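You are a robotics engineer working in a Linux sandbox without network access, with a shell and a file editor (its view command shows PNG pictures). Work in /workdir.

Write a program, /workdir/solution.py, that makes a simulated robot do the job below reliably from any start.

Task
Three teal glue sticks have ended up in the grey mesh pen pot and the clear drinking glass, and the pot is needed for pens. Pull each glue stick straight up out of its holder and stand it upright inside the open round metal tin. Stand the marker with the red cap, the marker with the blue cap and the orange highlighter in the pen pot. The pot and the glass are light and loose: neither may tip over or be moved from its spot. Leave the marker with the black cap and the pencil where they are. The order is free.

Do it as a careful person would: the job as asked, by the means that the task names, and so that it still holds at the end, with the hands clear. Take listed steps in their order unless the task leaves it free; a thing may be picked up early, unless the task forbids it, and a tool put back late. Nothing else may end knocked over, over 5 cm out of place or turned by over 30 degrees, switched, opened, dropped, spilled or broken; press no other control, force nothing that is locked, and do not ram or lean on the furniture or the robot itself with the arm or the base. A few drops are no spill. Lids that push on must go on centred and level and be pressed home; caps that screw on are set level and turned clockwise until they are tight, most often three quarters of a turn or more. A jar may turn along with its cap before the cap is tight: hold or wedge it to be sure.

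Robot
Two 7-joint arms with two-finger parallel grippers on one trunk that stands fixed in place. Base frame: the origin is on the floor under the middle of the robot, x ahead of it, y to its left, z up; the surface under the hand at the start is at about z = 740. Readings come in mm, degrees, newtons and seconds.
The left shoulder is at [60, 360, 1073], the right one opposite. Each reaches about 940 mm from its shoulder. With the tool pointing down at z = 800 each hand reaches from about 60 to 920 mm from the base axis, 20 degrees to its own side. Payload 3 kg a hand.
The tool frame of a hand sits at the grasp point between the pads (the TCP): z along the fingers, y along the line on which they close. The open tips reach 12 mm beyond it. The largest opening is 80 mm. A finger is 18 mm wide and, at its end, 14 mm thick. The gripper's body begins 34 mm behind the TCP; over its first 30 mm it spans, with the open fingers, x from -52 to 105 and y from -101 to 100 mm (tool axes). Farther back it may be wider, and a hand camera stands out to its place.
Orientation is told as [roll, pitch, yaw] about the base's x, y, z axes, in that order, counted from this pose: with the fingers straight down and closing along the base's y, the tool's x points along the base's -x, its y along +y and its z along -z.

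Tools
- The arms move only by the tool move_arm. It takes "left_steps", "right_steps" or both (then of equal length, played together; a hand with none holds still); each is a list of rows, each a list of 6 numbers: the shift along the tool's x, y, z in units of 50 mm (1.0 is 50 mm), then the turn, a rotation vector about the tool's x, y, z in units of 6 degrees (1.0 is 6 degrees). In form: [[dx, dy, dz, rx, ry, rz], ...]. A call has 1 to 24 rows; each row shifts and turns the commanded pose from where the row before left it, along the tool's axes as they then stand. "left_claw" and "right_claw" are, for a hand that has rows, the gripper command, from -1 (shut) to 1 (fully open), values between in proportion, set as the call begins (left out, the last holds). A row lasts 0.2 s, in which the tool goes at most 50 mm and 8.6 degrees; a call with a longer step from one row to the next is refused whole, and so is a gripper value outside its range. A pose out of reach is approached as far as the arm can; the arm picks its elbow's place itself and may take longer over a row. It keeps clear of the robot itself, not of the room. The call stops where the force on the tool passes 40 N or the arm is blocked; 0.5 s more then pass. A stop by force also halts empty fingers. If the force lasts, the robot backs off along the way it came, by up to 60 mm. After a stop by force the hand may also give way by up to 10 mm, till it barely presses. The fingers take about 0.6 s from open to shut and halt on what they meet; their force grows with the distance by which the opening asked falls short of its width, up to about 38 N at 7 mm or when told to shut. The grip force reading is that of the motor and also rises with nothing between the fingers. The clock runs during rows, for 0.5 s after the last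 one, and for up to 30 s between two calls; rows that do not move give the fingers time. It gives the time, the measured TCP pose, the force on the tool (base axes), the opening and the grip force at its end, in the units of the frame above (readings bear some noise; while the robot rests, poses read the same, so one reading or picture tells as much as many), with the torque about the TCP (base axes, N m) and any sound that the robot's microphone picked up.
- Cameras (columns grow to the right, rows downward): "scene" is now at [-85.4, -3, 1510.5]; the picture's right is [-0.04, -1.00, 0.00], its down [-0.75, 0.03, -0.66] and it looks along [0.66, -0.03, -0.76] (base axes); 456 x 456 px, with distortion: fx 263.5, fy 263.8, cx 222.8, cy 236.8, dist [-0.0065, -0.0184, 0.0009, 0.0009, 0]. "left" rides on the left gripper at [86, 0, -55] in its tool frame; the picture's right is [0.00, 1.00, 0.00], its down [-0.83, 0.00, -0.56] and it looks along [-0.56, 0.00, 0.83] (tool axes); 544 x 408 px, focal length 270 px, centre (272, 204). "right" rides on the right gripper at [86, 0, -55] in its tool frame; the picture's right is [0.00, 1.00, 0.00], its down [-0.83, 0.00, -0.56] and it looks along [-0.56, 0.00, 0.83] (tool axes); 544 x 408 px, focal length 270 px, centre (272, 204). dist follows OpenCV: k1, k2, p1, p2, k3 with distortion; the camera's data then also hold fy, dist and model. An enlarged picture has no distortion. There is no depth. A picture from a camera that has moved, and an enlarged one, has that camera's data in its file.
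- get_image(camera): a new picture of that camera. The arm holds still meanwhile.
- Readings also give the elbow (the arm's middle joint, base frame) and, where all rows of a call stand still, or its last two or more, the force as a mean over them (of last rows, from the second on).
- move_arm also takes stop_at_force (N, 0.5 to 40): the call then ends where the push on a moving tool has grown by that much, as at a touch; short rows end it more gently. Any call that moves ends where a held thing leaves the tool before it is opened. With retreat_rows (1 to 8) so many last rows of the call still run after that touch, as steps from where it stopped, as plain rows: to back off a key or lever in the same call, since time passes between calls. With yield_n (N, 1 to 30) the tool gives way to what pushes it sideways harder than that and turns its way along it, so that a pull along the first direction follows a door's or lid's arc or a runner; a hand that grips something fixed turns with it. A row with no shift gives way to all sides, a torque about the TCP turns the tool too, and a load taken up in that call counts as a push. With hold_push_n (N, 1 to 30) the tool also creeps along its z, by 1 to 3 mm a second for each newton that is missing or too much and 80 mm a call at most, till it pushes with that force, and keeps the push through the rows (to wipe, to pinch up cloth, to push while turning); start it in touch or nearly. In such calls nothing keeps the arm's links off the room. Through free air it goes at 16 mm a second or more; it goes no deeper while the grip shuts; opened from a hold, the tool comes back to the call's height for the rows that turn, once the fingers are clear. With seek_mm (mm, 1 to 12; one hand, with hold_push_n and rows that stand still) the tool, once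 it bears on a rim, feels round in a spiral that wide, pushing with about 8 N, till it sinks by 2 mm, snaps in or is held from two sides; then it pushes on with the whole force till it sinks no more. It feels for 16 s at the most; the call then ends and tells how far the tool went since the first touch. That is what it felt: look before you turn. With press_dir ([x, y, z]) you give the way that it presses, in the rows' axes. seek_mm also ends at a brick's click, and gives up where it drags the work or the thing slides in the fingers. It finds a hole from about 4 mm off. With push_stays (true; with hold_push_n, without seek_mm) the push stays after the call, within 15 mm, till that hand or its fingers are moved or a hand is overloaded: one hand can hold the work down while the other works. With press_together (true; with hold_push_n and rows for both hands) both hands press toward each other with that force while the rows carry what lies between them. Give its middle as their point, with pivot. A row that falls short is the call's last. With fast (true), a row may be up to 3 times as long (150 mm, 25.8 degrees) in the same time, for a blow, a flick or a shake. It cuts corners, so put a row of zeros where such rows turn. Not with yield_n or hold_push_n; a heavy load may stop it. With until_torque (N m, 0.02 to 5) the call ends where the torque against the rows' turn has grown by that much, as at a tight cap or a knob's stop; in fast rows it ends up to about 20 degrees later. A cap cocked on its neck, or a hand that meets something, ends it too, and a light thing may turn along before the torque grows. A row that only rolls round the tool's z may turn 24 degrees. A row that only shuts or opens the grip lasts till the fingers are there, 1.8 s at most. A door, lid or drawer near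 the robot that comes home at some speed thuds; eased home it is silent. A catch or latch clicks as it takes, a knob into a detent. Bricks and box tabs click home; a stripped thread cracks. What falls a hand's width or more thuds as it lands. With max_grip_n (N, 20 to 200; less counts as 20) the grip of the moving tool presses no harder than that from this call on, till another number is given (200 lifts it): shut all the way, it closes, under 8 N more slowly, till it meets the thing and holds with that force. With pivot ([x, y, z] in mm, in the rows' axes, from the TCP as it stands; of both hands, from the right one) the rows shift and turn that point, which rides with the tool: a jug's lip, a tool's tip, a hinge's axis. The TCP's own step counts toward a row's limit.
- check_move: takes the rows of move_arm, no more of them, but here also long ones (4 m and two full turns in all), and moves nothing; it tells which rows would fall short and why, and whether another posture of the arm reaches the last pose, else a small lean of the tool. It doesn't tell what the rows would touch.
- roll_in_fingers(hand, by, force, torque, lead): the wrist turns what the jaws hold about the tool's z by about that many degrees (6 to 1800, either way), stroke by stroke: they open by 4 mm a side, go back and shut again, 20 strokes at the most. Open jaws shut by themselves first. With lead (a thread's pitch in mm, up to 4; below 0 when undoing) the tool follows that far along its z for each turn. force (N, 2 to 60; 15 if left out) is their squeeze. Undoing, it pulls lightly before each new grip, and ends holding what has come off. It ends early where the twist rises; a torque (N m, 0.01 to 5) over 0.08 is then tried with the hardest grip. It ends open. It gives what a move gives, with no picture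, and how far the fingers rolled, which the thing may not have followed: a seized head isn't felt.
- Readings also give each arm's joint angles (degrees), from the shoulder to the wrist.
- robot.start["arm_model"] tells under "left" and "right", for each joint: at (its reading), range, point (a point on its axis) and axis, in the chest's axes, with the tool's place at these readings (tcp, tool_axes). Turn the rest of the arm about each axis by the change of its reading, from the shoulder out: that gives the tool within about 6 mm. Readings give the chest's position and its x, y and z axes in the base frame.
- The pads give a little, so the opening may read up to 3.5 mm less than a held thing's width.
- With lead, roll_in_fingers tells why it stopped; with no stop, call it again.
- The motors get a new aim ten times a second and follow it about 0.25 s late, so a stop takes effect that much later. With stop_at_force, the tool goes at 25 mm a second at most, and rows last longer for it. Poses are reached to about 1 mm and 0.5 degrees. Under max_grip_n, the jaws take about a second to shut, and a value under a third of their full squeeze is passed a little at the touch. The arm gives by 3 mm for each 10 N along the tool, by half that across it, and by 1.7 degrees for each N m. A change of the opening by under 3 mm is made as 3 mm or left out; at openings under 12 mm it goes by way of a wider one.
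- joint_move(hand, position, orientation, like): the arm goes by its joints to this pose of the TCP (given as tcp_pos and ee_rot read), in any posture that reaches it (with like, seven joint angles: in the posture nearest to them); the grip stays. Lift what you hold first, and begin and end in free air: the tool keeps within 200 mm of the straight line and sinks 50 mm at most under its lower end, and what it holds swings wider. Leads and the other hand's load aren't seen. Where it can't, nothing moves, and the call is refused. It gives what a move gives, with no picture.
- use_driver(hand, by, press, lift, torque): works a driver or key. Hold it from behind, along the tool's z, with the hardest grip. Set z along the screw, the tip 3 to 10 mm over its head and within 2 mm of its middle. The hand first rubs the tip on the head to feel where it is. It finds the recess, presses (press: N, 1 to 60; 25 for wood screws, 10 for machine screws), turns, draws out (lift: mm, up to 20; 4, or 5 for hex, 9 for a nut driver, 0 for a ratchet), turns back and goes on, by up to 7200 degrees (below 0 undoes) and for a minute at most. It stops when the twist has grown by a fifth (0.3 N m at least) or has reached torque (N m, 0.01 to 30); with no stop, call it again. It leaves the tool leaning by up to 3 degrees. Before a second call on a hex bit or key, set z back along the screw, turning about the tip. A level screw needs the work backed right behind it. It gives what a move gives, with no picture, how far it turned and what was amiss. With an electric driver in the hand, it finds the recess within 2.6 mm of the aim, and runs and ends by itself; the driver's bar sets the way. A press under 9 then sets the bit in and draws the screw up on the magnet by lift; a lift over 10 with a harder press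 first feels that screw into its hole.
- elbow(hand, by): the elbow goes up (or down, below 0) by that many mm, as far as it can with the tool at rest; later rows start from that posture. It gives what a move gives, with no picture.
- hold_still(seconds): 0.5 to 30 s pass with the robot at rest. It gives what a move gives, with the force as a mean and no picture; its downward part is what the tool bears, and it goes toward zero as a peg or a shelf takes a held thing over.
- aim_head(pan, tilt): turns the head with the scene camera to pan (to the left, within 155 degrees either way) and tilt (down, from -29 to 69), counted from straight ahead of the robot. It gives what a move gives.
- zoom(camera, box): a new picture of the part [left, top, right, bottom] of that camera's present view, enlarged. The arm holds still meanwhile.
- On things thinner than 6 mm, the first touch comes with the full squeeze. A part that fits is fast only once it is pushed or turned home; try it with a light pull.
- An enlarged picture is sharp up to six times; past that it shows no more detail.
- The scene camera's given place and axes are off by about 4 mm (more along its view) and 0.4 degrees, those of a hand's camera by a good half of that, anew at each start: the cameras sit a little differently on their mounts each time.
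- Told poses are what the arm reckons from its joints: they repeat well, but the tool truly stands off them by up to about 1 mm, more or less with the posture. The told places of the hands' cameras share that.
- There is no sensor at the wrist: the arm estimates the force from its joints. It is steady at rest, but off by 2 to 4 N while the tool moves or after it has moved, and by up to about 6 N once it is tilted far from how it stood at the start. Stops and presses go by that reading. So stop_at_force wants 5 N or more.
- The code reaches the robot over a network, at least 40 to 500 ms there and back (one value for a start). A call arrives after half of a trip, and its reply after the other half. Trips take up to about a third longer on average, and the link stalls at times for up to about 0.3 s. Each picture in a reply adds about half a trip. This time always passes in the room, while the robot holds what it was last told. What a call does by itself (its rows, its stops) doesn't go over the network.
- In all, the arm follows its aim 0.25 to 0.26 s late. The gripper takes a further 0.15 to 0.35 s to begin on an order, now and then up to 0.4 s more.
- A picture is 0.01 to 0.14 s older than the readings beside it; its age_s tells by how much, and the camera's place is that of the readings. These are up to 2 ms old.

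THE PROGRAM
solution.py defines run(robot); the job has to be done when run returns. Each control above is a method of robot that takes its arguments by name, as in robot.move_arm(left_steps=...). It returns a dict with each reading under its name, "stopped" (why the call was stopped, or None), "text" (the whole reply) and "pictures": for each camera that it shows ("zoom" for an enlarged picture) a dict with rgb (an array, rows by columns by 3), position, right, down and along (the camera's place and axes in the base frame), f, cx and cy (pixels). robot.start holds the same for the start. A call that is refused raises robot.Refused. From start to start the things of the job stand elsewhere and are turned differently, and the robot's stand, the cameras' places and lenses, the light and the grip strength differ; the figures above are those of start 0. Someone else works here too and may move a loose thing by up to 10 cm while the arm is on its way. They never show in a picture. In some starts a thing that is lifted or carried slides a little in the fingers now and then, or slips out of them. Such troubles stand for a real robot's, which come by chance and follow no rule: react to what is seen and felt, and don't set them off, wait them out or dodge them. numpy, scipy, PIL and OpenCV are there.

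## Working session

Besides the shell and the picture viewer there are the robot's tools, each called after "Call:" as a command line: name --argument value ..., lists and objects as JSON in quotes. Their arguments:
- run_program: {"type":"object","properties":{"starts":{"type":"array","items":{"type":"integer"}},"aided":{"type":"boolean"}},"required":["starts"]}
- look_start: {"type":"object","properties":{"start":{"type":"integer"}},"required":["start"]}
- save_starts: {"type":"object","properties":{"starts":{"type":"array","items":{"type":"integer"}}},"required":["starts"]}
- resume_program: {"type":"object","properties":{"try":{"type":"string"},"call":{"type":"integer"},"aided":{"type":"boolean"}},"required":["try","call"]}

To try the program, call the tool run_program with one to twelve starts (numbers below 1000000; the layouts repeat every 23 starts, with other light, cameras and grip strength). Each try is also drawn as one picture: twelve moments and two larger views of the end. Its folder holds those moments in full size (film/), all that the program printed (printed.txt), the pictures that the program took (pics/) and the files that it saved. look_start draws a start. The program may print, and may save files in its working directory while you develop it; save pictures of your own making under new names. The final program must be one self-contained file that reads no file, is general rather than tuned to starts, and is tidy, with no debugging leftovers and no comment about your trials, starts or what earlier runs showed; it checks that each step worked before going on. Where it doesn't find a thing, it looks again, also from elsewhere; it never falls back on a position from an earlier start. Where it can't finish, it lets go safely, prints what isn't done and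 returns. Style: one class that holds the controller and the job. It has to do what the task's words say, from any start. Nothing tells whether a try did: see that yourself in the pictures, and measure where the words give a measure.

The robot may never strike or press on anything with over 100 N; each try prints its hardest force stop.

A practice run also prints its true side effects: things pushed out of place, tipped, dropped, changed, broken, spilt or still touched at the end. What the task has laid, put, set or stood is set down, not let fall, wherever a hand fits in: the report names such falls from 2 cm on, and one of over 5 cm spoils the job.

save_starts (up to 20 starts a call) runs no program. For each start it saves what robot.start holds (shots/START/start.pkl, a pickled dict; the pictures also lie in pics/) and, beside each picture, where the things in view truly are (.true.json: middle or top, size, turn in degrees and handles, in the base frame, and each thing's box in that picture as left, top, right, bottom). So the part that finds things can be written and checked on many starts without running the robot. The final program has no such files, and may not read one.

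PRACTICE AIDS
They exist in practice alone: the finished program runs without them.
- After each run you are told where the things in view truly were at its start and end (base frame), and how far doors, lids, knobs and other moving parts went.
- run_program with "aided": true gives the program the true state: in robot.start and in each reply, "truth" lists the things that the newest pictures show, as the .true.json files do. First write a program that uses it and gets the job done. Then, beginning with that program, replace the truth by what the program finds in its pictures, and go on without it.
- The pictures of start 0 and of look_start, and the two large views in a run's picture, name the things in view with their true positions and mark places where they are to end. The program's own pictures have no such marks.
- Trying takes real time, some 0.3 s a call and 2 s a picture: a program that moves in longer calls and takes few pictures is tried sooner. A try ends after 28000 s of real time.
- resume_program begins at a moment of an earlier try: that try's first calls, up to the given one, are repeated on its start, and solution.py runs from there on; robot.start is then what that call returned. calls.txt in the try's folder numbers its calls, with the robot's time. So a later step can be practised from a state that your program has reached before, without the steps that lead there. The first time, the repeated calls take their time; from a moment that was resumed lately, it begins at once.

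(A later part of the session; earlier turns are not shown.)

Call:
run_program --starts '[3,5,6,8,11,12,13,14,16,17,20,22]' --aided true

```text
start 3: the program ran to its end; ended at 905 s after 495 calls; force stops 0; side effects: none; picture: runs/017_start3/film.png
truly, at the start (base frame, mm): glue stick middle [625.0, 0.0, 792.0], turned -90.0 degrees; tin top [600.0, -194.0, 744.0], turned -73.0 degrees; glue stick middle [655.0, 0.0, 792.0], turned -90.0 degrees; glue stick middle [630.0, -350.0, 800.0], turned -90.0 degrees; marker pen middle [516.0, -18.0, 749.0], turned 122.0 degrees; pen pot middle [640.0, 0.0, 789.0], turned -90.0 degrees; highlighter middle [619.0, 134.0, 748.0], turned -159.0 degrees; marker pen middle [662.0, 370.0, 749.0], turned -37.0 degrees; tumbler middle [630.0, -350.0, 786.0], turned -90.0 degrees; printer test button middle [878.0, 421.0, 913.0], slid to -0.0 (shut 0.0, open 2.0); printer stop button middle [896.0, 399.0, 913.0], slid to -0.0 (shut 0.0, open 2.0); backing of the hello sticker middle [772.0, 290.0, 740.0], turned -77.0 degrees; clear hello sticker middle [774.0, 281.0, 740.0], turned -77.0 degrees; cable tin middle [600.0, -194.0, 775.0], turned -73.0 degrees; backing of the explore sticker middle [762.0, 128.0, 740.0], turned -97.0 degrees; clear explore sticker middle [761.0, 119.0, 740.0], turned -97.0 degrees
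truly, at the end (base frame, mm): glue stick middle [632.0, -184.0, 792.0], turned 159.0 degrees; tin top [600.0, -194.0, 744.0], turned -73.0 degrees; glue stick middle [582.0, -165.0, 792.0], turned -140.0 degrees; glue stick middle [581.0, -223.0, 792.0], turned -80.0 degrees; marker pen middle [629.0, -17.0, 811.0], turned 113.0 degrees; pen pot middle [640.0, 0.0, 789.0], turned -90.0 degrees; highlighter middle [662.0, 4.0, 805.0], turned -95.0 degrees; marker pen middle [631.0, 21.0, 811.0], turned -77.0 degrees; tumbler middle [630.0, -350.0, 786.0], turned -90.0 degrees; printer power button middle [826.0, 486.0, 913.0], slid to -0.0 (shut 0.0, open 2.0); cable tin middle [600.0, -194.0, 775.0], turned -73.0 degrees; printer copy button middle [844.0, 464.0, 913.0], slid to -0.0 (shut 0.0, open 2.0); printer scan button middle [861.0, 442.0, 913.0], slid to -0.0 (shut 0.0, open 2.0); printer test button middle [878.0, 421.0, 913.0], slid to -0.0 (shut 0.0, open 2.0)
truly, parts that move: printer test button slides from 0 (shut) to 2 (open) mm: -0 at the start, -0 to -0 on the way, -0 at the end; printer stop button slides from 0 (shut) to 2 (open) mm: -0 at the start, -0 to -0 on the way, -0 at the end; printer power button slides from 0 (shut) to 2 (open) mm: -0 at the start, -0 to -0 on the way, -0 at the end; printer copy button slides from 0 (shut) to 2 (open) mm: -0 at the start, -0 to -0 on the way, -0 at the end; printer scan button slides from 0 (shut) to 2 (open) mm: -0 at the start, -0 to -0 on the way, -0 at the end; printer scanner unit turns from 0 (shut) to 62 (open) degrees: -0 at the start, -0 to -0 on the way, -0 at the end
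Looking again: the glue stick left the fingers.
Looking again: the fingers did not close on the blue marker.
Looking again: the blue marker does not show in the pot.
Not done: highlighter not seen.

start 5: the program ran to its end; ended at 1678 s after 862 calls; force stops 0; side effects: none; picture: runs/017_start5/film.png
truly, at the start (base frame, mm): glue stick middle [725.0, -50.0, 792.0], turned -90.0 degrees; tin top [664.0, -194.0, 744.0], turned 82.0 degrees; glue stick middle [755.0, -50.0, 792.0], turned -90.0 degrees; glue stick middle [730.0, -400.0, 800.0], turned -90.0 degrees; marker pen middle [598.0, -21.0, 749.0], turned -123.0 degrees; pen pot middle [740.0, -50.0, 789.0], turned -90.0 degrees; highlighter middle [612.0, 170.0, 748.0], turned -99.0 degrees; marker pen middle [663.0, 367.0, 749.0], turned -90.0 degrees; tumbler middle [730.0, -400.0, 786.0], turned -90.0 degrees; cable tin middle [664.0, -194.0, 775.0], turned 82.0 degrees
truly, at the end (base frame, mm): glue stick middle [696.0, -195.0, 792.0], turned -80.0 degrees; tin top [664.0, -194.0, 744.0], turned 82.0 degrees; glue stick middle [648.0, -166.0, 792.0], turned -70.0 degrees; glue stick middle [646.0, -224.0, 792.0], turned -65.0 degrees; marker pen middle [730.0, -67.0, 811.0], turned -83.0 degrees; pen pot middle [740.0, -50.0, 789.0], turned -90.0 degrees; highlighter middle [737.0, -36.0, 805.0], turned -85.0 degrees; marker pen middle [761.0, -56.0, 811.0], turned 51.0 degrees; tumbler middle [730.0, -400.0, 786.0], turned -90.0 degrees; cable tin middle [664.0, -194.0, 775.0], turned 82.0 degrees
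truly, parts that move: printer scan button slides from 0 (shut) to 2 (open) mm: -0 at the start, -0 to -0 on the way, -0 at the end; printer test button slides from 0 (shut) to 2 (open) mm: -0 at the start, -0 to -0 on the way, -0 at the end; printer power button slides from 0 (shut) to 2 (open) mm: -0 at the start, -0 to -0 on the way, -0 at the end; printer copy button slides from 0 (shut) to 2 (open) mm: -0 at the start, -0 to -0 on the way, -0 at the end; printer paper flap turns from 0 (shut) to 90 (open) degrees: 90 at the start, 90 to 90 on the way, 90 at the end; printer tray extension slides from 0 (shut) to 82 (open) mm: 0 at the start, 0 to 0 on the way, 0 at the end; printer stop button slides from 0 (shut) to 2 (open) mm: -0 at the start, -0 to -0 on the way, -0 at the end
Looking again: the red marker was put on the desk for a better grip.
Looking again: the fingers did not close on the highlighter.
Looking again: the blue marker left the fingers.
Looking again: the blue marker was put on the desk for a better grip.
Looking again: the blue marker was put on the desk for a better grip.
Looking again: the blue marker was put on the desk for a better grip.
Looking again: the blue marker left the fingers.
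Looking again: the right hand fell short: out of reach.
Looking again: the blue marker was put on the desk for a better grip.
Looking again: the blue marker left the fingers.
Looking again: the blue marker was put on the desk for a better grip.
Looking again: the blue marker was put on the desk for a better grip.
Looking again: the blue marker was put on the desk for a better grip.
Looking again: the blue marker was put on the desk for a better grip.
Done.

start 6: the program ran to its end; ended at 417 s after 231 calls; force stops 0; side effects: none; picture: runs/017_start6/film.png
truly, at the start (base frame, mm): glue stick middle [675.0, 0.0, 792.0], turned -90.0 degrees; tin top [614.0, -205.0, 744.0], turned 92.0 degrees; glue stick middle [705.0, 0.0, 792.0], turned -90.0 degrees; glue stick middle [680.0, -350.0, 800.0], turned -90.0 degrees; marker pen middle [557.0, 13.0, 749.0], turned 68.0 degrees; pen pot middle [690.0, 0.0, 789.0], turned -90.0 degrees; highlighter middle [674.0, 394.0, 748.0], turned 35.0 degrees; marker pen middle [728.0, 275.0, 749.0], turned 118.0 degrees; tumbler middle [680.0, -350.0, 786.0], turned -90.0 degrees; cable tin middle [614.0, -205.0, 775.0], turned 92.0 degrees; clear cables sticker middle [819.0, -194.0, 740.0], turned -106.0 degrees; clear hello sticker middle [824.0, 281.0, 740.0], turned -77.0 degrees; backing of the hello sticker middle [822.0, 290.0, 740.0], turned -77.0 degrees; backing of the cables sticker middle [822.0, -185.0, 740.0], turned -106.0 degrees; printer test button middle [928.0, 420.0, 913.0], slid to -0.0 (shut 0.0, open 2.0); backing of the explore sticker middle [812.0, 128.0, 740.0], turned -97.0 degrees
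truly, at the end (base frame, mm): glue stick middle [646.0, -204.0, 792.0], turned -80.0 degrees; tin top [614.0, -205.0, 744.0], turned 92.0 degrees; glue stick middle [599.0, -177.0, 792.0], turned -70.0 degrees; glue stick middle [597.0, -234.0, 792.0], turned -50.0 degrees; marker pen middle [683.0, -17.0, 811.0], turned -73.0 degrees; pen pot middle [690.0, 0.0, 789.0], turned -90.0 degrees; highlighter middle [678.0, 17.0, 805.0], turned -66.0 degrees; marker pen middle [713.0, 0.0, 811.0], turned -93.0 degrees; tumbler middle [680.0, -350.0, 786.0], turned -90.0 degrees; cable tin middle [614.0, -205.0, 775.0], turned 92.0 degrees; printer power button middle [876.0, 486.0, 913.0], slid to -0.0 (shut 0.0, open 2.0)
truly, parts that move: printer test button slides from 0 (shut) to 2 (open) mm: -0 at the start, -0 to -0 on the way, -0 at the end; printer power button slides from 0 (shut) to 2 (open) mm: -0 at the start, -0 to -0 on the way, -0 at the end; printer copy button slides from 0 (shut) to 2 (open) mm: -0 at the start, -0 to -0 on the way, -0 at the end; printer stop button slides from 0 (shut) to 2 (open) mm: -0 at the start, -0 to -0 on the way, -0 at the end; printer paper flap turns from 0 (shut) to 90 (open) degrees: 90 at the start, 90 to 90 on the way, 90 at the end; printer tray extension slides from 0 (shut) to 82 (open) mm: 0 at the start, 0 to 0 on the way, 0 at the end; printer scanner unit turns from 0 (shut) to 62 (open) degrees: -0 at the start, -0 to -0 on the way, -0 at the end; scanner lid turns from 0 (shut) to 100 (open) degrees: -0 at the start, -0 to -0 on the way, -0 at the end
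Done.

start 8: the program ran to its end; ended at 856 s after 473 calls; force stops 0; side effects: highlighter on the floor; picture: runs/017_start8/film.png
truly, at the start (base frame, mm): glue stick middle [625.0, 50.0, 792.0], turned -90.0 degrees; tin top [569.0, -108.0, 744.0], turned 83.0 degrees; glue stick middle [655.0, 50.0, 792.0], turned -90.0 degrees; glue stick middle [630.0, -300.0, 800.0], turned -90.0 degrees; marker pen middle [510.0, 33.0, 749.0], turned -10.0 degrees; pen pot middle [640.0, 50.0, 789.0], turned -90.0 degrees; highlighter middle [506.0, 184.0, 748.0], turned 170.0 degrees; marker pen middle [583.0, 441.0, 749.0], turned -53.0 degrees; tumbler middle [630.0, -300.0, 786.0], turned -90.0 degrees; cable tin middle [569.0, -108.0, 775.0], turned 83.0 degrees; clear cables sticker middle [769.0, -144.0, 740.0], turned -106.0 degrees; backing of the cables sticker middle [772.0, -135.0, 740.0], turned -106.0 degrees; lake photo middle [777.0, -315.0, 740.0], turned -84.0 degrees
truly, at the end (base frame, mm): glue stick middle [600.0, -108.0, 792.0], turned -60.0 degrees; tin top [569.0, -108.0, 744.0], turned 83.0 degrees; glue stick middle [550.0, -78.0, 792.0], turned -130.0 degrees; glue stick middle [551.0, -136.0, 792.0], turned 10.0 degrees; marker pen middle [630.0, 31.0, 811.0], turned 115.0 degrees; pen pot middle [640.0, 50.0, 789.0], turned -90.0 degrees; highlighter middle [650.0, 201.0, 8.0], turned 169.0 degrees; marker pen middle [660.0, 49.0, 811.0], turned -85.0 degrees; tumbler middle [630.0, -300.0, 786.0], turned -90.0 degrees; printer copy button middle [844.0, 514.0, 913.0], slid to -0.0 (shut 0.0, open 2.0); printer scan button middle [861.0, 492.0, 913.0], slid to -0.0 (shut 0.0, open 2.0); printer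 test button middle [878.0, 470.0, 913.0], slid to -0.0 (shut 0.0, open 2.0); cable tin middle [569.0, -108.0, 775.0], turned 83.0 degrees
truly, parts that move: printer test button slides from 0 (shut) to 2 (open) mm: -0 at the start, -0 to -0 on the way, -0 at the end; printer copy button slides from 0 (shut) to 2 (open) mm: -0 at the start, -0 to -0 on the way, -0 at the end; printer scan button slides from 0 (shut) to 2 (open) mm: -0 at the start, -0 to -0 on the way, -0 at the end; printer power button slides from 0 (shut) to 2 (open) mm: -0 at the start, -0 to -0 on the way, -0 at the end; printer stop button slides from 0 (shut) to 2 (open) mm: -0 at the start, -0 to -0 on the way, -0 at the end
Looking again: the highlighter left the fingers.
Not done: highlighter not seen.

start 11: the program ran to its end; ended at 672 s after 429 calls; force stops 0; side effects: none; picture: runs/017_start11/film.png
truly, at the start (base frame, mm): glue stick middle [625.0, 50.0, 792.0], turned -90.0 degrees; tin top [553.0, -110.0, 744.0], turned -100.0 degrees; glue stick middle [655.0, 50.0, 792.0], turned -90.0 degrees; glue stick middle [630.0, -300.0, 800.0], turned -90.0 degrees; marker pen middle [576.0, 243.0, 749.0], turned -151.0 degrees; pen pot middle [640.0, 50.0, 789.0], turned -90.0 degrees; highlighter middle [647.0, 449.0, 748.0], turned -49.0 degrees; marker pen middle [702.0, 295.0, 749.0], turned -90.0 degrees; tumbler middle [630.0, -300.0, 786.0], turned -90.0 degrees; cable tin middle [553.0, -110.0, 775.0], turned -100.0 degrees; clear cables sticker middle [770.0, -144.0, 740.0], turned -106.0 degrees; backing of the cables sticker middle [772.0, -135.0, 740.0], turned -106.0 degrees
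truly, at the end (base frame, mm): glue stick middle [585.0, -107.0, 792.0], turned -60.0 degrees; tin top [553.0, -110.0, 744.0], turned -100.0 degrees; glue stick middle [535.0, -82.0, 792.0], turned -130.0 degrees; glue stick middle [550.0, -144.0, 792.0], turned 0.0 degrees; marker pen middle [630.0, 31.0, 811.0], turned -131.0 degrees; pen pot middle [640.0, 50.0, 789.0], turned -90.0 degrees; highlighter middle [628.0, 67.0, 805.0], turned -75.0 degrees; marker pen middle [660.0, 48.0, 811.0], turned 119.0 degrees; tumbler middle [630.0, -300.0, 786.0], turned -90.0 degrees; printer copy button middle [844.0, 514.0, 913.0], slid to -0.0 (shut 0.0, open 2.0); printer scan button middle [861.0, 492.0, 913.0], slid to -0.0 (shut 0.0, open 2.0); printer test button middle [878.0, 471.0, 913.0], slid to -0.0 (shut 0.0, open 2.0); cable tin middle [553.0, -110.0, 775.0], turned -100.0 degrees
truly, parts that move: printer scan button slides from 0 (shut) to 2 (open) mm: -0 at the start, -0 to -0 on the way, -0 at the end; printer test button slides from 0 (shut) to 2 (open) mm: -0 at the start, -0 to -0 on the way, -0 at the end; printer stop button slides from 0 (shut) to 2 (open) mm: -0 at the start, -0 to -0 on the way, -0 at the end; printer power button slides from 0 (shut) to 2 (open) mm: -0 at the start, -0 to -0 on the way, -0 at the end; printer copy button slides from 0 (shut) to 2 (open) mm: -0 at the start, -0 to -0 on the way, -0 at the end
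Looking again: the red marker left the fingers.
Looking again: the blue marker is not where it was.
Looking again: the highlighter left the fingers.
Looking again: the highlighter left the fingers.
Looking again: the right hand fell short: out of reach.
Done.

start 12: the program ran to its end; ended at 1262 s after 774 calls; force stops 0; side effects: none; picture: runs/017_start12/film.png
truly, at the start (base frame, mm): glue stick middle [675.0, 50.0, 792.0], turned -90.0 degrees; tin top [590.0, -125.0, 744.0], turned 125.0 degrees; glue stick middle [705.0, 50.0, 792.0], turned -90.0 degrees; glue stick middle [680.0, -300.0, 800.0], turned -90.0 degrees; marker pen middle [567.0, 135.0, 749.0], turned -78.0 degrees; pen pot middle [690.0, 50.0, 789.0], turned -90.0 degrees; highlighter middle [538.0, 314.0, 748.0], turned -77.0 degrees; marker pen middle [694.0, 189.0, 749.0], turned 151.0 degrees; tumbler middle [680.0, -300.0, 786.0], turned -90.0 degrees; cable tin middle [590.0, -125.0, 775.0], turned 125.0 degrees
truly, at the end (base frame, mm): glue stick middle [622.0, -125.0, 792.0], turned -130.0 degrees; tin top [590.0, -125.0, 744.0], turned 125.0 degrees; glue stick middle [573.0, -98.0, 792.0], turned -130.0 degrees; glue stick middle [572.0, -153.0, 792.0], turned -70.0 degrees; marker pen middle [681.0, 29.0, 811.0], turned -84.0 degrees; pen pot middle [690.0, 50.0, 789.0], turned -90.0 degrees; highlighter middle [711.0, 53.0, 805.0], turned -85.0 degrees; marker pen middle [556.0, 218.0, 749.0], turned -164.0 degrees; tumbler middle [680.0, -300.0, 786.0], turned -90.0 degrees; cable tin middle [590.0, -125.0, 775.0], turned 125.0 degrees
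truly, parts that move: top pedestal drawer slides from 0 (shut) to 455 (open) mm: 0 at the start, 0 to 0 on the way, 0 at the end; printer power button slides from 0 (shut) to 2 (open) mm: -0 at the start, -0 to -0 on the way, -0 at the end; printer copy button slides from 0 (shut) to 2 (open) mm: -0 at the start, -0 to -0 on the way, -0 at the end; printer scan button slides from 0 (shut) to 2 (open) mm: -0 at the start, -0 to -0 on the way, -0 at the end; printer test button slides from 0 (shut) to 2 (open) mm: -0 at the start, -0 to -0 on the way, -0 at the end; printer stop button slides from 0 (shut) to 2 (open) mm: -0 at the start, -0 to -0 on the way, -0 at the end
Looking again: the red marker left the fingers.
Looking again: the red marker left the fingers.
Looking again: the blue marker left the fingers.
Looking again: the blue marker left the fingers.
Looking again: the blue marker was put on the desk for a better grip.
Looking again: the blue marker left the fingers.
Looking again: the pot is not where it was.
Looking again: the pot is not where it was.
Looking again: the pot is not where it was.
Looking again: the pot is not where it was.
Looking again: the pot is not where it was.
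Looking again: the pot is not where it was.
Looking again: the pot is not where it was.
Looking again: the pot is not where it was.
Looking again: the right hand fell short: out of reach.
Looking again: the pot is not where it was.
Looking again: the pot is not where it was.
Looking again: the pot is not where it was.
Looking again: the pot is not where it was.
Looking again: the pot is not where it was.
Not done: blue marker not seen.

start 13: the program ran to its end; ended at 615 s after 307 calls; force stops 0; side effects: none; picture: runs/017_start13/film.png
truly, at the start (base frame, mm): glue stick middle [675.0, 50.0, 792.0], turned -90.0 degrees; tin top [669.0, -105.0, 744.0], turned -87.0 degrees; glue stick middle [705.0, 50.0, 792.0], turned -90.0 degrees; glue stick middle [680.0, -300.0, 800.0], turned -90.0 degrees; marker pen middle [551.0, 90.0, 749.0], turned -100.0 degrees; pen pot middle [690.0, 50.0, 789.0], turned -90.0 degrees; highlighter middle [679.0, 349.0, 748.0], turned 14.0 degrees; marker pen middle [659.0, 194.0, 749.0], turned 31.0 degrees; tumbler middle [680.0, -300.0, 786.0], turned -90.0 degrees; cable tin middle [669.0, -105.0, 775.0], turned -87.0 degrees
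truly, at the end (base frame, mm): glue stick middle [701.0, -107.0, 792.0], turned 120.0 degrees; tin top [669.0, -105.0, 744.0], turned -87.0 degrees; glue stick middle [651.0, -77.0, 792.0], turned -130.0 degrees; glue stick middle [653.0, -134.0, 792.0], turned -50.0 degrees; marker pen middle [681.0, 107.0, 749.0], turned 173.0 degrees; pen pot middle [690.0, 50.0, 789.0], turned -90.0 degrees; highlighter middle [710.0, 50.0, 805.0], turned -86.0 degrees; marker pen middle [679.0, 27.0, 811.0], turned -77.0 degrees; tumbler middle [680.0, -300.0, 786.0], turned -90.0 degrees
truly, parts that move: printer power button slides from 0 (shut) to 2 (open) mm: -0 at the start, -0 to -0 on the way, -0 at the end; printer copy button slides from 0 (shut) to 2 (open) mm: -0 at the start, -0 to -0 on the way, -0 at the end; printer stop button slides from 0 (shut) to 2 (open) mm: -0 at the start, -0 to -0 on the way, -0 at the end; printer scan button slides from 0 (shut) to 2 (open) mm: -0 at the start, -0 to -0 on the way, -0 at the end; printer test button slides from 0 (shut) to 2 (open) mm: -0 at the start, -0 to -0 on the way, -0 at the end
Looking again: the red marker left the fingers.
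Not done: red marker not stood in the pot.

start 14: the program ran to its end; ended at 670 s after 411 calls; force stops 0; side effects: none; picture: runs/017_start14/film.png
truly, at the start (base frame, mm): glue stick middle [675.0, 0.0, 792.0], turned -90.0 degrees; tin top [665.0, -189.0, 744.0], turned 178.0 degrees; glue stick middle [705.0, 0.0, 792.0], turned -90.0 degrees; glue stick middle [680.0, -350.0, 800.0], turned -90.0 degrees; marker pen middle [550.0, 82.0, 749.0], turned -70.0 degrees; pen pot middle [690.0, 0.0, 789.0], turned -90.0 degrees; highlighter middle [661.0, 170.0, 748.0], turned 64.0 degrees; marker pen middle [695.0, 385.0, 749.0], turned 104.0 degrees; tumbler middle [680.0, -350.0, 786.0], turned -90.0 degrees; cable tin middle [665.0, -189.0, 775.0], turned 178.0 degrees; clear explore sticker middle [811.0, 119.0, 740.0], turned -97.0 degrees; backing of the explore sticker middle [812.0, 128.0, 740.0], turned -97.0 degrees
truly, at the end (base frame, mm): glue stick middle [696.0, -188.0, 792.0], turned -70.0 degrees; tin top [665.0, -189.0, 744.0], turned 178.0 degrees; glue stick middle [646.0, -160.0, 792.0], turned -70.0 degrees; glue stick middle [648.0, -218.0, 792.0], turned -50.0 degrees; marker pen middle [684.0, -10.0, 811.0], turned 117.0 degrees; pen pot middle [690.0, 0.0, 789.0], turned -90.0 degrees; highlighter middle [708.0, 9.0, 805.0], turned -95.0 degrees; marker pen middle [683.0, 23.0, 811.0], turned -76.0 degrees; tumbler middle [680.0, -350.0, 786.0], turned -90.0 degrees; cable tin middle [665.0, -189.0, 775.0], turned 178.0 degrees; printer power button middle [876.0, 486.0, 913.0], slid to -0.0 (shut 0.0, open 2.0)
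truly, parts that move: printer power button slides from 0 (shut) to 2 (open) mm: -0 at the start, -0 to -0 on the way, -0 at the end; printer copy button slides from 0 (shut) to 2 (open) mm: -0 at the start, -0 to -0 on the way, -0 at the end; printer stop button slides from 0 (shut) to 2 (open) mm: -0 at the start, -0 to -0 on the way, -0 at the end; printer paper flap turns from 0 (shut) to 90 (open) degrees: 90 at the start, 90 to 90 on the way, 90 at the end; printer scanner unit turns from 0 (shut) to 62 (open) degrees: -0 at the start, -0 to -0 on the way, -0 at the end; printer scan button slides from 0 (shut) to 2 (open) mm: -0 at the start, -0 to -0 on the way, -0 at the end; printer test button slides from 0 (shut) to 2 (open) mm: -0 at the start, -0 to -0 on the way, -0 at the end
Looking again: the blue marker does not show in the pot.
Not done: highlighter not seen.

start 16: the program ran to its end; ended at 403 s after 254 calls; force stops 0; side effects: none; picture: runs/017_start16/film.png
truly, at the start (base frame, mm): glue stick middle [675.0, 0.0, 792.0], turned -90.0 degrees; tin top [608.0, -199.0, 744.0], turned -1.0 degrees; glue stick middle [705.0, 0.0, 792.0], turned -90.0 degrees; glue stick middle [680.0, -350.0, 800.0], turned -90.0 degrees; marker pen middle [521.0, -27.0, 749.0], turned -89.0 degrees; pen pot middle [690.0, 0.0, 789.0], turned -90.0 degrees; highlighter middle [611.0, 110.0, 748.0], turned 29.0 degrees; marker pen middle [649.0, 400.0, 749.0], turned -178.0 degrees; tumbler middle [680.0, -350.0, 786.0], turned -90.0 degrees; cable tin middle [608.0, -199.0, 775.0], turned -1.0 degrees; backing of the hello sticker middle [822.0, 290.0, 740.0], turned -77.0 degrees; clear hello sticker middle [824.0, 281.0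, 740.0], turned -77.0 degrees; printer scan button middle [911.0, 442.0, 913.0], slid to -0.0 (shut 0.0, open 2.0); printer test button middle [928.0, 420.0, 913.0], slid to -0.0 (shut 0.0, open 2.0); printer stop button middle [946.0, 398.0, 913.0], slid to -0.0 (shut 0.0, open 2.0); backing of the explore sticker middle [812.0, 128.0, 740.0], turned -97.0 degrees
truly, at the end (base frame, mm): glue stick middle [629.0, -186.0, 792.0], turned -60.0 degrees; tin top [608.0, -199.0, 744.0], turned -1.0 degrees; glue stick middle [590.0, -170.0, 792.0], turned -130.0 degrees; glue stick middle [589.0, -228.0, 792.0], turned -50.0 degrees; marker pen middle [681.0, -22.0, 811.0], turned 95.0 degrees; pen pot middle [690.0, 0.0, 789.0], turned -90.0 degrees; highlighter middle [710.0, 3.0, 805.0], turned -86.0 degrees; marker pen middle [678.0, 20.0, 811.0], turned -86.0 degrees; tumbler middle [680.0, -350.0, 786.0], turned -90.0 degrees; cable tin middle [608.0, -199.0, 775.0], turned -1.0 degrees; printer power button middle [876.0, 486.0, 913.0], slid to -0.0 (shut 0.0, open 2.0)
truly, parts that move: printer scan button slides from 0 (shut) to 2 (open) mm: -0 at the start, -0 to -0 on the way, -0 at the end; printer test button slides from 0 (shut) to 2 (open) mm: -0 at the start, -0 to -0 on the way, -0 at the end; printer stop button slides from 0 (shut) to 2 (open) mm: -0 at the start, -0 to -0 on the way, -0 at the end; printer power button slides from 0 (shut) to 2 (open) mm: -0 at the start, -0 to -0 on the way, -0 at the end; printer copy button slides from 0 (shut) to 2 (open) mm: -0 at the start, -0 to -0 on the way, -0 at the end; printer paper flap turns from 0 (shut) to 90 (open) degrees: 90 at the start, 90 to 90 on the way, 90 at the end; printer scanner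 unit turns from 0 (shut) to 62 (open) degrees: -0 at the start, -0 to -0 on the way, -0 at the end
Done.

start 17: the program ran to its end; ended at 702 s after 449 calls; force stops 1, the hardest at 40 N; side effects: none; picture: runs/017_start17/film.png
truly, at the start (base frame, mm): glue stick middle [675.0, -50.0, 792.0], turned -90.0 degrees; tin top [612.0, -236.0, 744.0], turned 174.0 degrees; glue stick middle [705.0, -50.0, 792.0], turned -90.0 degrees; glue stick middle [680.0, -400.0, 800.0], turned -90.0 degrees; marker pen middle [653.0, 97.0, 749.0], turned -134.0 degrees; pen pot middle [690.0, -50.0, 789.0], turned -90.0 degrees; highlighter middle [534.0, 363.0, 748.0], turned 93.0 degrees; marker pen middle [705.0, 348.0, 749.0], turned 63.0 degrees; tumbler middle [680.0, -400.0, 786.0], turned -90.0 degrees; cable tin middle [612.0, -236.0, 775.0], turned 174.0 degrees
truly, at the end (base frame, mm): glue stick middle [645.0, -236.0, 792.0], turned -108.0 degrees; tin top [612.0, -236.0, 744.0], turned 174.0 degrees; glue stick middle [595.0, -207.0, 792.0], turned -70.0 degrees; glue stick middle [597.0, -265.0, 792.0], turned -35.0 degrees; marker pen middle [712.0, -47.0, 811.0], turned -5.0 degrees; pen pot middle [690.0, -50.0, 789.0], turned -90.0 degrees; highlighter middle [687.0, -70.0, 805.0], turned -106.0 degrees; marker pen middle [679.0, -33.0, 811.0], turned -85.0 degrees; tumbler middle [680.0, -400.0, 786.0], turned -90.0 degrees; cable tin middle [612.0, -236.0, 775.0], turned 174.0 degrees; printer power button middle [876.0, 436.0, 913.0], slid to -0.0 (shut 0.0, open 2.0)
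truly, parts that move: printer scan button slides from 0 (shut) to 2 (open) mm: -0 at the start, -0 to -0 on the way, -0 at the end; printer power button slides from 0 (shut) to 2 (open) mm: -0 at the start, -0 to -0 on the way, -0 at the end; printer copy button slides from 0 (shut) to 2 (open) mm: -0 at the start, -0 to -0 on the way, -0 at the end; printer test button slides from 0 (shut) to 2 (open) mm: -0 at the start, -0 to -0 on the way, -0 at the end; printer stop button slides from 0 (shut) to 2 (open) mm: -0 at the start, -0 to -0 on the way, -0 at the end; printer paper flap turns from 0 (shut) to 90 (open) degrees: 90 at the start, 90 to 90 on the way, 90 at the end; printer tray extension slides from 0 (shut) to 82 (open) mm: 0 at the start, 0 to 0 on the way, 0 at the end; printer scanner unit turns from 0 (shut) to 62 (open) degrees: -0 at the start, -0 to -0 on the way, -0 at the end
Looking again: the glue stick left the fingers.
Looking again: the glue stick left the fingers.
Looking again: the glue stick left the fingers.
Looking again: the red marker is not where it was.
Looking again: the blue marker left the fingers.
Looking again: the left hand fell short: stopped in row 18 (left hand): the force on the tool passed its limit at 40 N (the readings are from after the stop); the commanded pose is now the measured one.
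Done.

start 20: the program ran to its end; ended at 427 s after 267 calls; force stops 0; side effects: none; picture: runs/017_start20/film.png
truly, at the start (base frame, mm): glue stick middle [675.0, 50.0, 792.0], turned -90.0 degrees; tin top [587.0, -129.0, 744.0], turned -147.0 degrees; glue stick middle [705.0, 50.0, 792.0], turned -90.0 degrees; glue stick middle [680.0, -300.0, 800.0], turned -90.0 degrees; marker pen middle [558.0, 218.0, 749.0], turned 100.0 degrees; pen pot middle [690.0, 50.0, 789.0], turned -90.0 degrees; highlighter middle [698.0, 327.0, 748.0], turned -67.0 degrees; marker pen middle [582.0, 335.0, 749.0], turned -179.0 degrees; tumbler middle [680.0, -300.0, 786.0], turned -90.0 degrees; cable tin middle [587.0, -129.0, 775.0], turned -147.0 degrees; lake photo middle [827.0, -315.0, 740.0], turned -84.0 degrees; printer power button middle [876.0, 536.0, 913.0], slid to -0.0 (shut 0.0, open 2.0); clear cables sticker middle [819.0, -144.0, 740.0], turned -106.0 degrees; printer stop button middle [946.0, 448.0, 913.0], slid to -0.0 (shut 0.0, open 2.0); backing of the cables sticker middle [822.0, -135.0, 740.0], turned -106.0 degrees
truly, at the end (base frame, mm): glue stick middle [619.0, -128.0, 792.0], turned -130.0 degrees; tin top [587.0, -129.0, 744.0], turned -147.0 degrees; glue stick middle [572.0, -100.0, 792.0], turned -130.0 degrees; glue stick middle [570.0, -159.0, 792.0], turned -50.0 degrees; marker pen middle [681.0, 32.0, 811.0], turned -84.0 degrees; pen pot middle [690.0, 50.0, 789.0], turned -90.0 degrees; highlighter middle [678.0, 69.0, 805.0], turned -65.0 degrees; marker pen middle [713.0, 53.0, 811.0], turned -96.0 degrees; tumbler middle [680.0, -300.0, 786.0], turned -90.0 degrees; cable tin middle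 [587.0, -129.0, 775.0], turned -147.0 degrees
truly, parts that move: printer power button slides from 0 (shut) to 2 (open) mm: -0 at the start, -0 to -0 on the way, -0 at the end; printer stop button slides from 0 (shut) to 2 (open) mm: -0 at the start, -0 to -0 on the way, -0 at the end; top pedestal drawer slides from 0 (shut) to 455 (open) mm: 0 at the start, 0 to 0 on the way, 0 at the end
Done.

start 22: the program ran to its end; ended at 759 s after 493 calls; force stops 0; side effects: none; picture: runs/017_start22/film.png
truly, at the start (base frame, mm): glue stick middle [725.0, -50.0, 792.0], turned -90.0 degrees; tin top [667.0, -215.0, 744.0], turned -3.0 degrees; glue stick middle [755.0, -50.0, 792.0], turned -90.0 degrees; glue stick middle [730.0, -400.0, 800.0], turned -90.0 degrees; marker pen middle [618.0, 76.0, 749.0], turned -176.0 degrees; pen pot middle [740.0, -50.0, 789.0], turned -90.0 degrees; highlighter middle [640.0, 278.0, 748.0], turned -22.0 degrees; marker pen middle [689.0, 169.0, 749.0], turned -39.0 degrees; tumbler middle [730.0, -400.0, 786.0], turned -90.0 degrees; cable tin middle [667.0, -215.0, 775.0], turned -3.0 degrees; clear cables sticker middle [869.0, -244.0, 740.0], turned -106.0 degrees; backing of the cables sticker middle [872.0, -235.0, 740.0], turned -106.0 degrees
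truly, at the end (base frame, mm): glue stick middle [699.0, -215.0, 792.0], turned -74.0 degrees; tin top [667.0, -215.0, 744.0], turned -3.0 degrees; glue stick middle [649.0, -187.0, 792.0], turned -70.0 degrees; glue stick middle [651.0, -243.0, 792.0], turned 25.0 degrees; marker pen middle [730.0, -67.0, 811.0], turned -104.0 degrees; pen pot middle [740.0, -50.0, 789.0], turned -90.0 degrees; highlighter middle [726.0, -33.0, 805.0], turned -48.0 degrees; marker pen middle [758.0, -44.0, 811.0], turned -76.0 degrees; tumbler middle [730.0, -400.0, 786.0], turned -90.0 degrees; cable tin middle [667.0, -215.0, 775.0], turned -3.0 degrees
truly, parts that move: printer scan button slides from 0 (shut) to 2 (open) mm: -0 at the start, -0 to -0 on the way, -0 at the end; printer test button slides from 0 (shut) to 2 (open) mm: -0 at the start, -0 to -0 on the way, -0 at the end; printer stop button slides from 0 (shut) to 2 (open) mm: -0 at the start, -0 to -0 on the way, -0 at the end; printer power button slides from 0 (shut) to 2 (open) mm: -0 at the start, -0 to -0 on the way, -0 at the end; printer copy button slides from 0 (shut) to 2 (open) mm: -0 at the start, -0 to -0 on the way, -0 at the end
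Looking again: the right hand fell short: stopped in row 15 (left hand): the held thing left the tool; the commanded pose is now the measured one.
Looking again: the red marker left the fingers.
Looking again: the blue marker left the fingers.
Looking again: the blue marker is not where it was.
Looking again: the highlighter left the fingers.
Looking again: the highlighter left the fingers.
Looking again: the pot is not where it was.
Done.
```

```bash
cd /workdir/runs; for k in 3 5 8 11 12 13 17 22; do echo "== $k"; grep -n -B4 "left the fingers" 017_start$k/log.txt | grep -v "^--" | cut -c1-170 | grep -v "refit\|pot \[\|tin \[" ; done
```

```text
== 3
18-     plan ('right', [629.9, -0.6, 834.0], 'yaw 0 pitch 0 open 29.0 gap 2.2 cost 1.9') 1.1s
19-#36 t56    lowered off [0.2, 0.3, 0.1] q [22, 40, 11, 98, -10, 44, 38]
20-      #38 t59 right [629.6, -0.3, 927.4] F [-1.6, -1.7, 0.0] stopped in row 6 (right hand): the held thing left the tool; 
21:Looking again: the glue stick left the fingers.
== 5
148-     plan ('left', [663.3, 414.8, 755.9], 'yaw 90 pitch 30 open 41.4 gap 12.0 cost 1.0') 0.0s
149-#281 t504    lowered off [0.2, 0.4, -0.2] q [-23, 44, 13, 106, 31, 42, 52]
150-      #283 t508 left [663.0, 415.4, 925.2] F [-0.9, -0.9, -0.3] stopped in row 12 (left hand): the held thing left the tool; 
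151:Looking again: the blue marker left the fingers.
265-     plan None 0.1s
266-     plan ('left', [674.2, 114.2, 756.1], 'yaw 45 pitch 30 open 25.4 gap 27.0 cost -1.4') 0.1s
267-      #478 t900 left [677.6, 105.0, 1015.2] F [-1.6, 0.2, 1.1] stopped in row 10 (left hand): the held thing left the tool; ['heard: thud']
268:Looking again: the blue marker left the fingers.
328-     plan None 0.1s
329-     plan ('left', [674.3, 114.3, 756.3], 'yaw 45 pitch 30 open 26.2 gap 27.5 cost -1.4') 0.1s
330-      #582 t1101 left [676.5, 105.4, 1016.0] F [1.1, -1.2, 2.2] stopped in row 10 (left hand): the held thing left the tool; ['heard: thud']
331:Looking again: the blue marker left the fingers.
== 8
86-     plan ('right', [456.1, 193.0, 755.9], 'yaw 170 pitch 30 open 40.6 gap 12.0 cost 2.0') 0.0s
87-#177 t348    lowered off [-0.1, -0.2, -0.4] q [32, 54, 31, 95, -78, 51, -59]
88-      #179 t353 right [457.3, 192.9, 955.8] F [0.7, -0.4, -0.7] stopped in row 13 (right hand): the held thing left the tool ['heard: thud, thud']
89:Looking again: the highlighter left the fingers.
== 11
70-     plan ('left', [619.8, 265.3, 755.9], 'yaw 29 pitch 30 open 41.4 gap 12.0 cost 0.8') 0.0s
71-#138 t213    lowered off [0.5, -0.2, 0.5] q [-6, 46, 12, 99, 8, 62, 28]
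72-      #140 t217 left [619.6, 264.6, 873.4] F [0.0, -0.9, -2.3] stopped in row 8 (left hand): the held thing left the tool;  
73:Looking again: the red marker left the fingers.
140-     plan ('left', [680.0, 410.1, 755.9], 'yaw -49 pitch 30 open 40.6 gap 12.0 cost 1.0') 0.0s
141-#268 t428    lowered off [-0.5, -0.3, -0.4] q [4, 51, -3, 89, -22, 63, -34]
142-      #270 t432 left [678.7, 409.8, 925.5] F [-0.8, -1.4, 0.0] stopped in row 11 (left hand): the held thing left the tool; ['heard: thud']
143:Looking again: the highlighter left the fingers.
161-     plan ('left', [671.7, 418.6, 755.9], 'yaw -49 pitch 30 open 40.6 gap 12.0 cost 1.0') 0.0s
162-#303 t481    lowered off [0.2, 0.3, 0.2] q [4, 50, -4, 91, -21, 62, -35]
163-#305 t486 DELIVER w 15.9
164-      #306 t489 left [635.6, 261.0, 1011.2] F [0.9, -1.0, -1.2] stopped in row 11 (left hand): the held thing left the tool; ['heard: thud']
165:Looking again: the highlighter left the fingers.
== 12
70-     plan ('left', [557.4, 181.8, 755.9], 'yaw 102 pitch 30 open 41.4 gap 12.0 cost 3.0') 0.0s
71-#134 t210    lowered off [0.4, -0.1, -0.1] q [0, 34, 19, 128, 72, 17, 48]
72-      #136 t213 left [557.0, 181.9, 849.5] F [0.3, 0.3, 0.2] stopped in row 7 (left hand): the held thing left the tool;  
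73:Looking again: the red marker left the fingers.
91-     plan ('left', [552.1, 183.1, 755.9], 'yaw 104 pitch 30 open 41.4 gap 12.0 cost 3.1') 0.0s
92-#170 t266    lowered off [0.2, -0.1, -0.9] q [-1, 34, 20, 129, 74, 16, 46]
93-      #172 t268 left [551.8, 183.2, 814.0] F [1.3, -0.3, -0.8] stopped in row 4 (left hand): the held thing left the tool;  
94:Looking again: the red marker left the fingers.
143-     plan ('left', [681.8, 193.1, 753.0], 'yaw -209 pitch 0 open 41.4 gap 12.0 cost 14.6') 0.0s
144-#270 t433    lowered off [-0.2, 0.2, -0.2] q [-22, 56, 40, 100, -50, 44, -165]
145-      #272 t436 left [682.2, 193.6, 814.8] F [-0.8, -0.4, -0.7] stopped in row 5 (left hand): the held thing left the tool;  
146:Looking again: the blue marker left the fingers.
167-     plan ('left', [678.9, 194.2, 753.0], 'yaw -206 pitch 0 open 41.4 gap 12.0 cost 14.6') 0.0s
168-#310 t498    lowered off [0.0, 0.5, 0.1] q [3, 45, 12, 103, -15, 34, -182]
169-      #312 t501 left [679.0, 194.1, 822.5] F [0.0, -0.2, 0.2] stopped in row 5 (left hand): the held thing left the tool;  
170:Looking again: the blue marker left the fingers.
216-     plan ('left', [728.6, 280.7, 755.5], 'yaw -0 pitch 22 open 41.4 gap 12.0 cost 2.0') 0.0s
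217-#400 t655    lowered off [0.3, -0.5, 0.6] q [14, 62, -12, 67, 14, 74, 0]
218-#402 t660 DELIVER w 19.4
219-      #403 t663 left [652.5, 115.0, 1016.8] F [1.2, 0.8, 1.0] stopped in row 9 (left hand): the held thing left the tool;  ['heard: thud']
220:Looking again: the blue marker left the fingers.
== 13
72-#146 t292 DELIVER w 16.2
74-     plan ('left', [679.3, 35.5, 859.9], 'yaw -80 pitch -60 open 24.4 gap 6.4 cost 0.8') 0.3s
75-      #150 t300 left [667.5, 97.2, 987.0] F [1.4, 1.9, -1.7] stopped in row 3 (left hand): the held thing left the tool;  ['heard: thud']
76:Looking again: the red marker left the fingers.
== 17
18-     plan ('right', [680.4, -50.3, 834.0], 'yaw 0 pitch 0 open 29.0 gap 2.2 cost 1.9') 1.2s
19-#32 t43    lowered off [-0.0, -0.3, -0.3] q [18, 43, 10, 92, -9, 46, 32]
20-      #34 t46 right [680.5, -50.8, 913.8] F [-0.8, 0.6, 0.3] stopped in row 6 (right hand): the held thing left the tool; 
21:Looking again: the glue stick left the fingers.
40-     plan ('right', [682.2, -54.6, 834.0], 'yaw 15 pitch 0 open 29.0 gap 1.6 cost 2.5') 1.1s
41-#66 t89    lowered off [0.1, 0.2, 0.1] q [17, 43, 10, 92, -10, 46, 17]
42-      #68 t91 right [682.2, -54.7, 891.6] F [-0.8, -0.8, -0.2] stopped in row 4 (right hand): the held thing left the tool; 
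43:Looking again: the glue stick left the fingers.
95-     plan ('right', [677.5, -399.9, 835.0], 'yaw 0 pitch 0 open 34.6 gap 2.7 cost 1.4') 1.1s
96-#169 t236    lowered off [0.6, 0.2, -0.4] q [-1, 32, -3, 111, 3, 38, -5]
97-      #171 t239 right [677.1, -399.8, 895.5] F [0.1, -0.7, -1.1] stopped in row 5 (right hand): the held thing left the tool; 
98:Looking again: the glue stick left the fingers.
182-     plan ('left', [682.8, 304.8, 755.9], 'yaw -117 pitch 30 open 41.4 gap 12.0 cost 2.0') 0.0s
183-#340 t505    lowered off [0.4, 0.3, -0.1] q [22, 43, -15, 110, -45, 27, -64]
184-      #342 t511 left [682.0, 305.1, 1008.1] F [0.8, -0.6, 0.0] stopped in row 17 (left hand): the held thing left the tool; ['heard: thud']
185:Looking again: the blue marker left the fingers.
== 22
95-#178 t258 DELIVER w 16.0
97-     plan ('left', [728.8, -63.6, 859.6], 'yaw -80 pitch -63 open 24.4 gap 6.4 cost 0.9') 0.2s
98-      #182 t265 left [710.4, -22.1, 986.2] F [0.4, 0.5, -1.0] stopped in row 10 (left hand): the held thing left the tool; 
99:Looking again: the red marker left the fingers.
133-     plan ('left', [726.5, 139.7, 755.5], 'yaw -39 pitch 22 open 41.4 gap 12.0 cost 2.8') 0.0s
134-#250 t373    lowered off [-0.6, -0.3, 0.0] q [26, 68, -10, 55, 2, 78, -20]
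135-      #252 t376 left [726.0, 139.1, 813.6] F [0.4, -0.1, -1.9] stopped in row 4 (left hand): the held thing left the tool;  
136:Looking again: the blue marker left the fingers.
188-     plan ('left', [686.7, 259.2, 755.9], 'yaw -22 pitch 30 open 40.6 gap 12.0 cost 1.0') 0.0s
189-#346 t524    lowered off [-0.2, -0.1, 0.3] q [25, 61, -21, 71, 13, 80, -17]
190-      #348 t527 left [686.4, 259.2, 833.5] F [0.6, 0.8, -2.3] stopped in row 5 (left hand): the held thing left the tool;  
191:Looking again: the highlighter left the fingers.
210-     plan ('left', [687.5, 251.1, 755.9], 'yaw -24 pitch 30 open 40.6 gap 12.0 cost 1.1') 0.0s
211-#386 t580    lowered off [0.2, -0.3, -0.1] q [26, 62, -21, 71, 12, 80, -19]
212-#388 t585 DELIVER w 16.0
213-      #389 t587 left [698.2, 100.0, 1011.6] F [0.4, -0.1, -0.6] stopped in row 7 (left hand): the held thing left the tool;  ['heard: thud']
214:Looking again: the highlighter left the fingers.
```

```bash
cd /workdir/runs; sed -n '151,270p' 017_start5/log.txt | grep -v "inspect\|   glass \|   tin \|? tin\|? pot\|   pot \|SURVEY\|weak" | cut -c1-200
```

```text
Looking again: the blue marker left the fingers.
       ? None blue[664.0, 369.0, 749.0] el0 az-87 q0.78 e[-0.4, 1.7, -0.3] t18/-87
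       ? None high[903.0, -547.0, 748.0] el0 az-31 q0.35
     plan ('left', [665.9, 320.2, 755.9], 'yaw -87 pitch 30 open 41.4 gap 12.0 cost 0.9') 0.0s
#308 t553 FETCH blue[664.0, 369.0, 749.0] el0 az-87 q0.78 e[-0.4, 1.7, -0.3] t18/-87
     refit blue[664.0, 368.0, 749.0] el0 az-87 q0.68 e[-0.1, 1.5, -0.3] t18/-87
     plan ('left', [666.3, 320.0, 755.9], 'yaw -87 pitch 30 open 41.4 gap 12.0 cost 0.9') 0.0s
#317 t568    lowered off [-0.6, 0.4, 0.7] q [11, 43, -2, 104, -40, 47, -46]
#319 t575 DELIVER w 18.5
     plan None 0.1s
     plan ('left', [688.2, 160.0, 756.4], 'yaw -0 pitch 30 open 25.5 gap 27.7 cost -1.8') 0.1s
     held blue[640.0, 160.0, 1007.0] el0 az-0 e[-0.8, 0.3, -1.6] t19/0 fit [0.1, -2.2, 2.3, -2.1, 0.8] q1.65 moved 3.7 -> blue[638.0, 160.0, 1010.0] el0 az-0 e[-3.3, 0.2, 1.2] t19/0
     plan None 0.1s
      #327 joint_move right [33, -32, -43, 141, 8, 61, -90] -> [-13, -24, 8, 139, 4, 65, -7]
     plan ('left', [715.8, 75.8, 753.6], 'yaw 45 pitch 30 open 25.5 gap 24.9 cost -1.5') 0.1s
      #330 t600 left [716.1, 76.0, 981.9] F [0.0, -2.2, 2.2] stopped in row 3 (left hand): the force on the tool changed  
      #335 t616 left [716.6, 76.1, 755.6] F [-0.6, -0.6, 4.3] stopped in row 6 (left hand): the force on the tool changed  
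#335 t616    lowered off [0.8, 0.3, 2.0] q [14, 65, 4, 62, 24, 69, 50]
Looking again: the blue marker was put on the desk for a better grip.
       ? None blue[682.0, 41.0, 749.0] el0 az46 q0.75 e[-1.8, -0.1, -0.3] t18/45
     plan ('left', [716.1, 75.6, 755.5], 'yaw 46 pitch 22 open 41.4 gap 12.0 cost 2.1') 0.1s
#361 t666 FETCH blue[682.0, 41.0, 749.0] el0 az46 q0.75 e[-1.8, -0.1, -0.3] t18/45
     refit blue[683.0, 42.0, 749.0] el0 az45 q0.74 e[-1.4, 1.2, -0.3] t18/45
     plan ('left', [716.9, 76.4, 755.9], 'yaw 45 pitch 30 open 41.4 gap 12.0 cost 1.8') 0.0s
#370 t680    lowered off [0.1, 0.1, 0.1] q [15, 65, 4, 62, 25, 69, 50]
#372 t686 DELIVER w 18.5
     plan None 0.1s
     plan ('left', [714.4, 74.4, 756.0], 'yaw 45 pitch 30 open 25.5 gap 27.0 cost -0.1') 0.0s
     held blue[680.0, 42.0, 1008.0] el-0 az45 e[-1.1, 0.6, -0.6] t19/45 fit [-0.8, -2.1, 2.5, -0.8, 0.1] q1.82 moved 3.4 -> blue[679.0, 40.0, 1010.0] el1 az45 e[-2.4, -1.1, 1.0] t19/45
     plan None 0.1s
     plan ('left', [715.9, 75.9, 753.5], 'yaw 45 pitch 31 open 25.5 gap 23.6 cost -0.3') 0.0s
      #386 t719 left [716.1, 75.9, 755.9] F [-0.2, -1.4, 2.4] stopped in row 5 (left hand): the force on the tool changed  
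#386 t719    lowered off [0.2, 0.0, 2.4] q [14, 66, 5, 62, 24, 70, 50]
Looking again: the blue marker was put on the desk for a better grip.
       ? None blue[681.0, 41.0, 749.0] el0 az45 q0.71 e[-0.9, 0.1, -0.3] t18/45
     plan ('left', [715.5, 75.3, 755.5], 'yaw 45 pitch 22 open 41.4 gap 12.0 cost 2.6') 0.1s
#412 t768 FETCH blue[681.0, 41.0, 749.0] el0 az45 q0.71 e[-0.9, 0.1, -0.3] t18/45
     refit blue[681.0, 41.0, 749.0] el0 az45 q0.73 e[-0.7, 0.2, -0.3] t18/45
     plan ('left', [715.6, 75.6, 755.9], 'yaw 45 pitch 30 open 41.4 gap 12.0 cost 1.7') 0.0s
#425 t788    lowered off [-0.5, 0.0, 0.7] q [13, 65, 7, 63, 21, 68, 51]
#427 t793 DELIVER w 18.5
     plan None 0.1s
     plan ('left', [674.0, 114.0, 755.6], 'yaw 45 pitch 30 open 25.5 gap 26.8 cost -1.4') 0.1s
     held blue[640.0, 80.0, 1008.0] el-0 az45 e[-1.1, 0.8, -1.1] t18/45 fit [-0.9, -2.5, 2.4, -1.8, 1.0] q1.81 moved 3.7 -> blue[638.0, 78.0, 1010.0] el1 az45 e[-2.8, -1.1, 0.8] t18/45
     plan None 0.1s
     plan ('left', [715.9, 75.9, 753.2], 'yaw 45 pitch 31 open 25.5 gap 23.4 cost -1.2') 0.1s
      #438 t824 left [716.4, 75.4, 755.3] F [-0.2, -0.6, 2.8] stopped in row 8 (left hand): the force on the tool changed  
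#438 t824    lowered off [0.5, -0.5, 2.1] q [14, 66, 6, 62, 23, 70, 50]
Looking again: the blue marker was put on the desk for a better grip.
       ? None blue[681.0, 40.0, 749.0] el0 az45 q0.73 e[-1.7, 0.5, -0.3] t18/46
       ? None high[902.0, -547.0, 748.0] el0 az-30 q0.40
     plan ('left', [715.4, 75.0, 755.9], 'yaw 45 pitch 30 open 41.4 gap 12.0 cost 3.2') 0.1s
#464 t872 FETCH blue[681.0, 40.0, 749.0] el0 az45 q0.73 e[-1.7, 0.5, -0.3] t18/46
     refit blue[681.0, 41.0, 749.0] el0 az46 q0.74 e[-1.9, 1.2, -0.3] t18/46
     plan ('left', [715.0, 75.8, 755.9], 'yaw 46 pitch 30 open 41.4 gap 12.0 cost 1.7') 0.0s
#472 t886    lowered off [-0.4, -0.1, -0.1] q [13, 65, 7, 63, 22, 69, 51]
#474 t892 DELIVER w 18.4
     plan None 0.1s
     plan ('left', [674.2, 114.2, 756.1], 'yaw 45 pitch 30 open 25.4 gap 27.0 cost -1.4') 0.1s
      #478 t900 left [677.6, 105.0, 1015.2] F [-1.6, 0.2, 1.1] stopped in row 10 (left hand): the held thing left the tool; ['heard: thud']
Looking again: the blue marker left the fingers.
```

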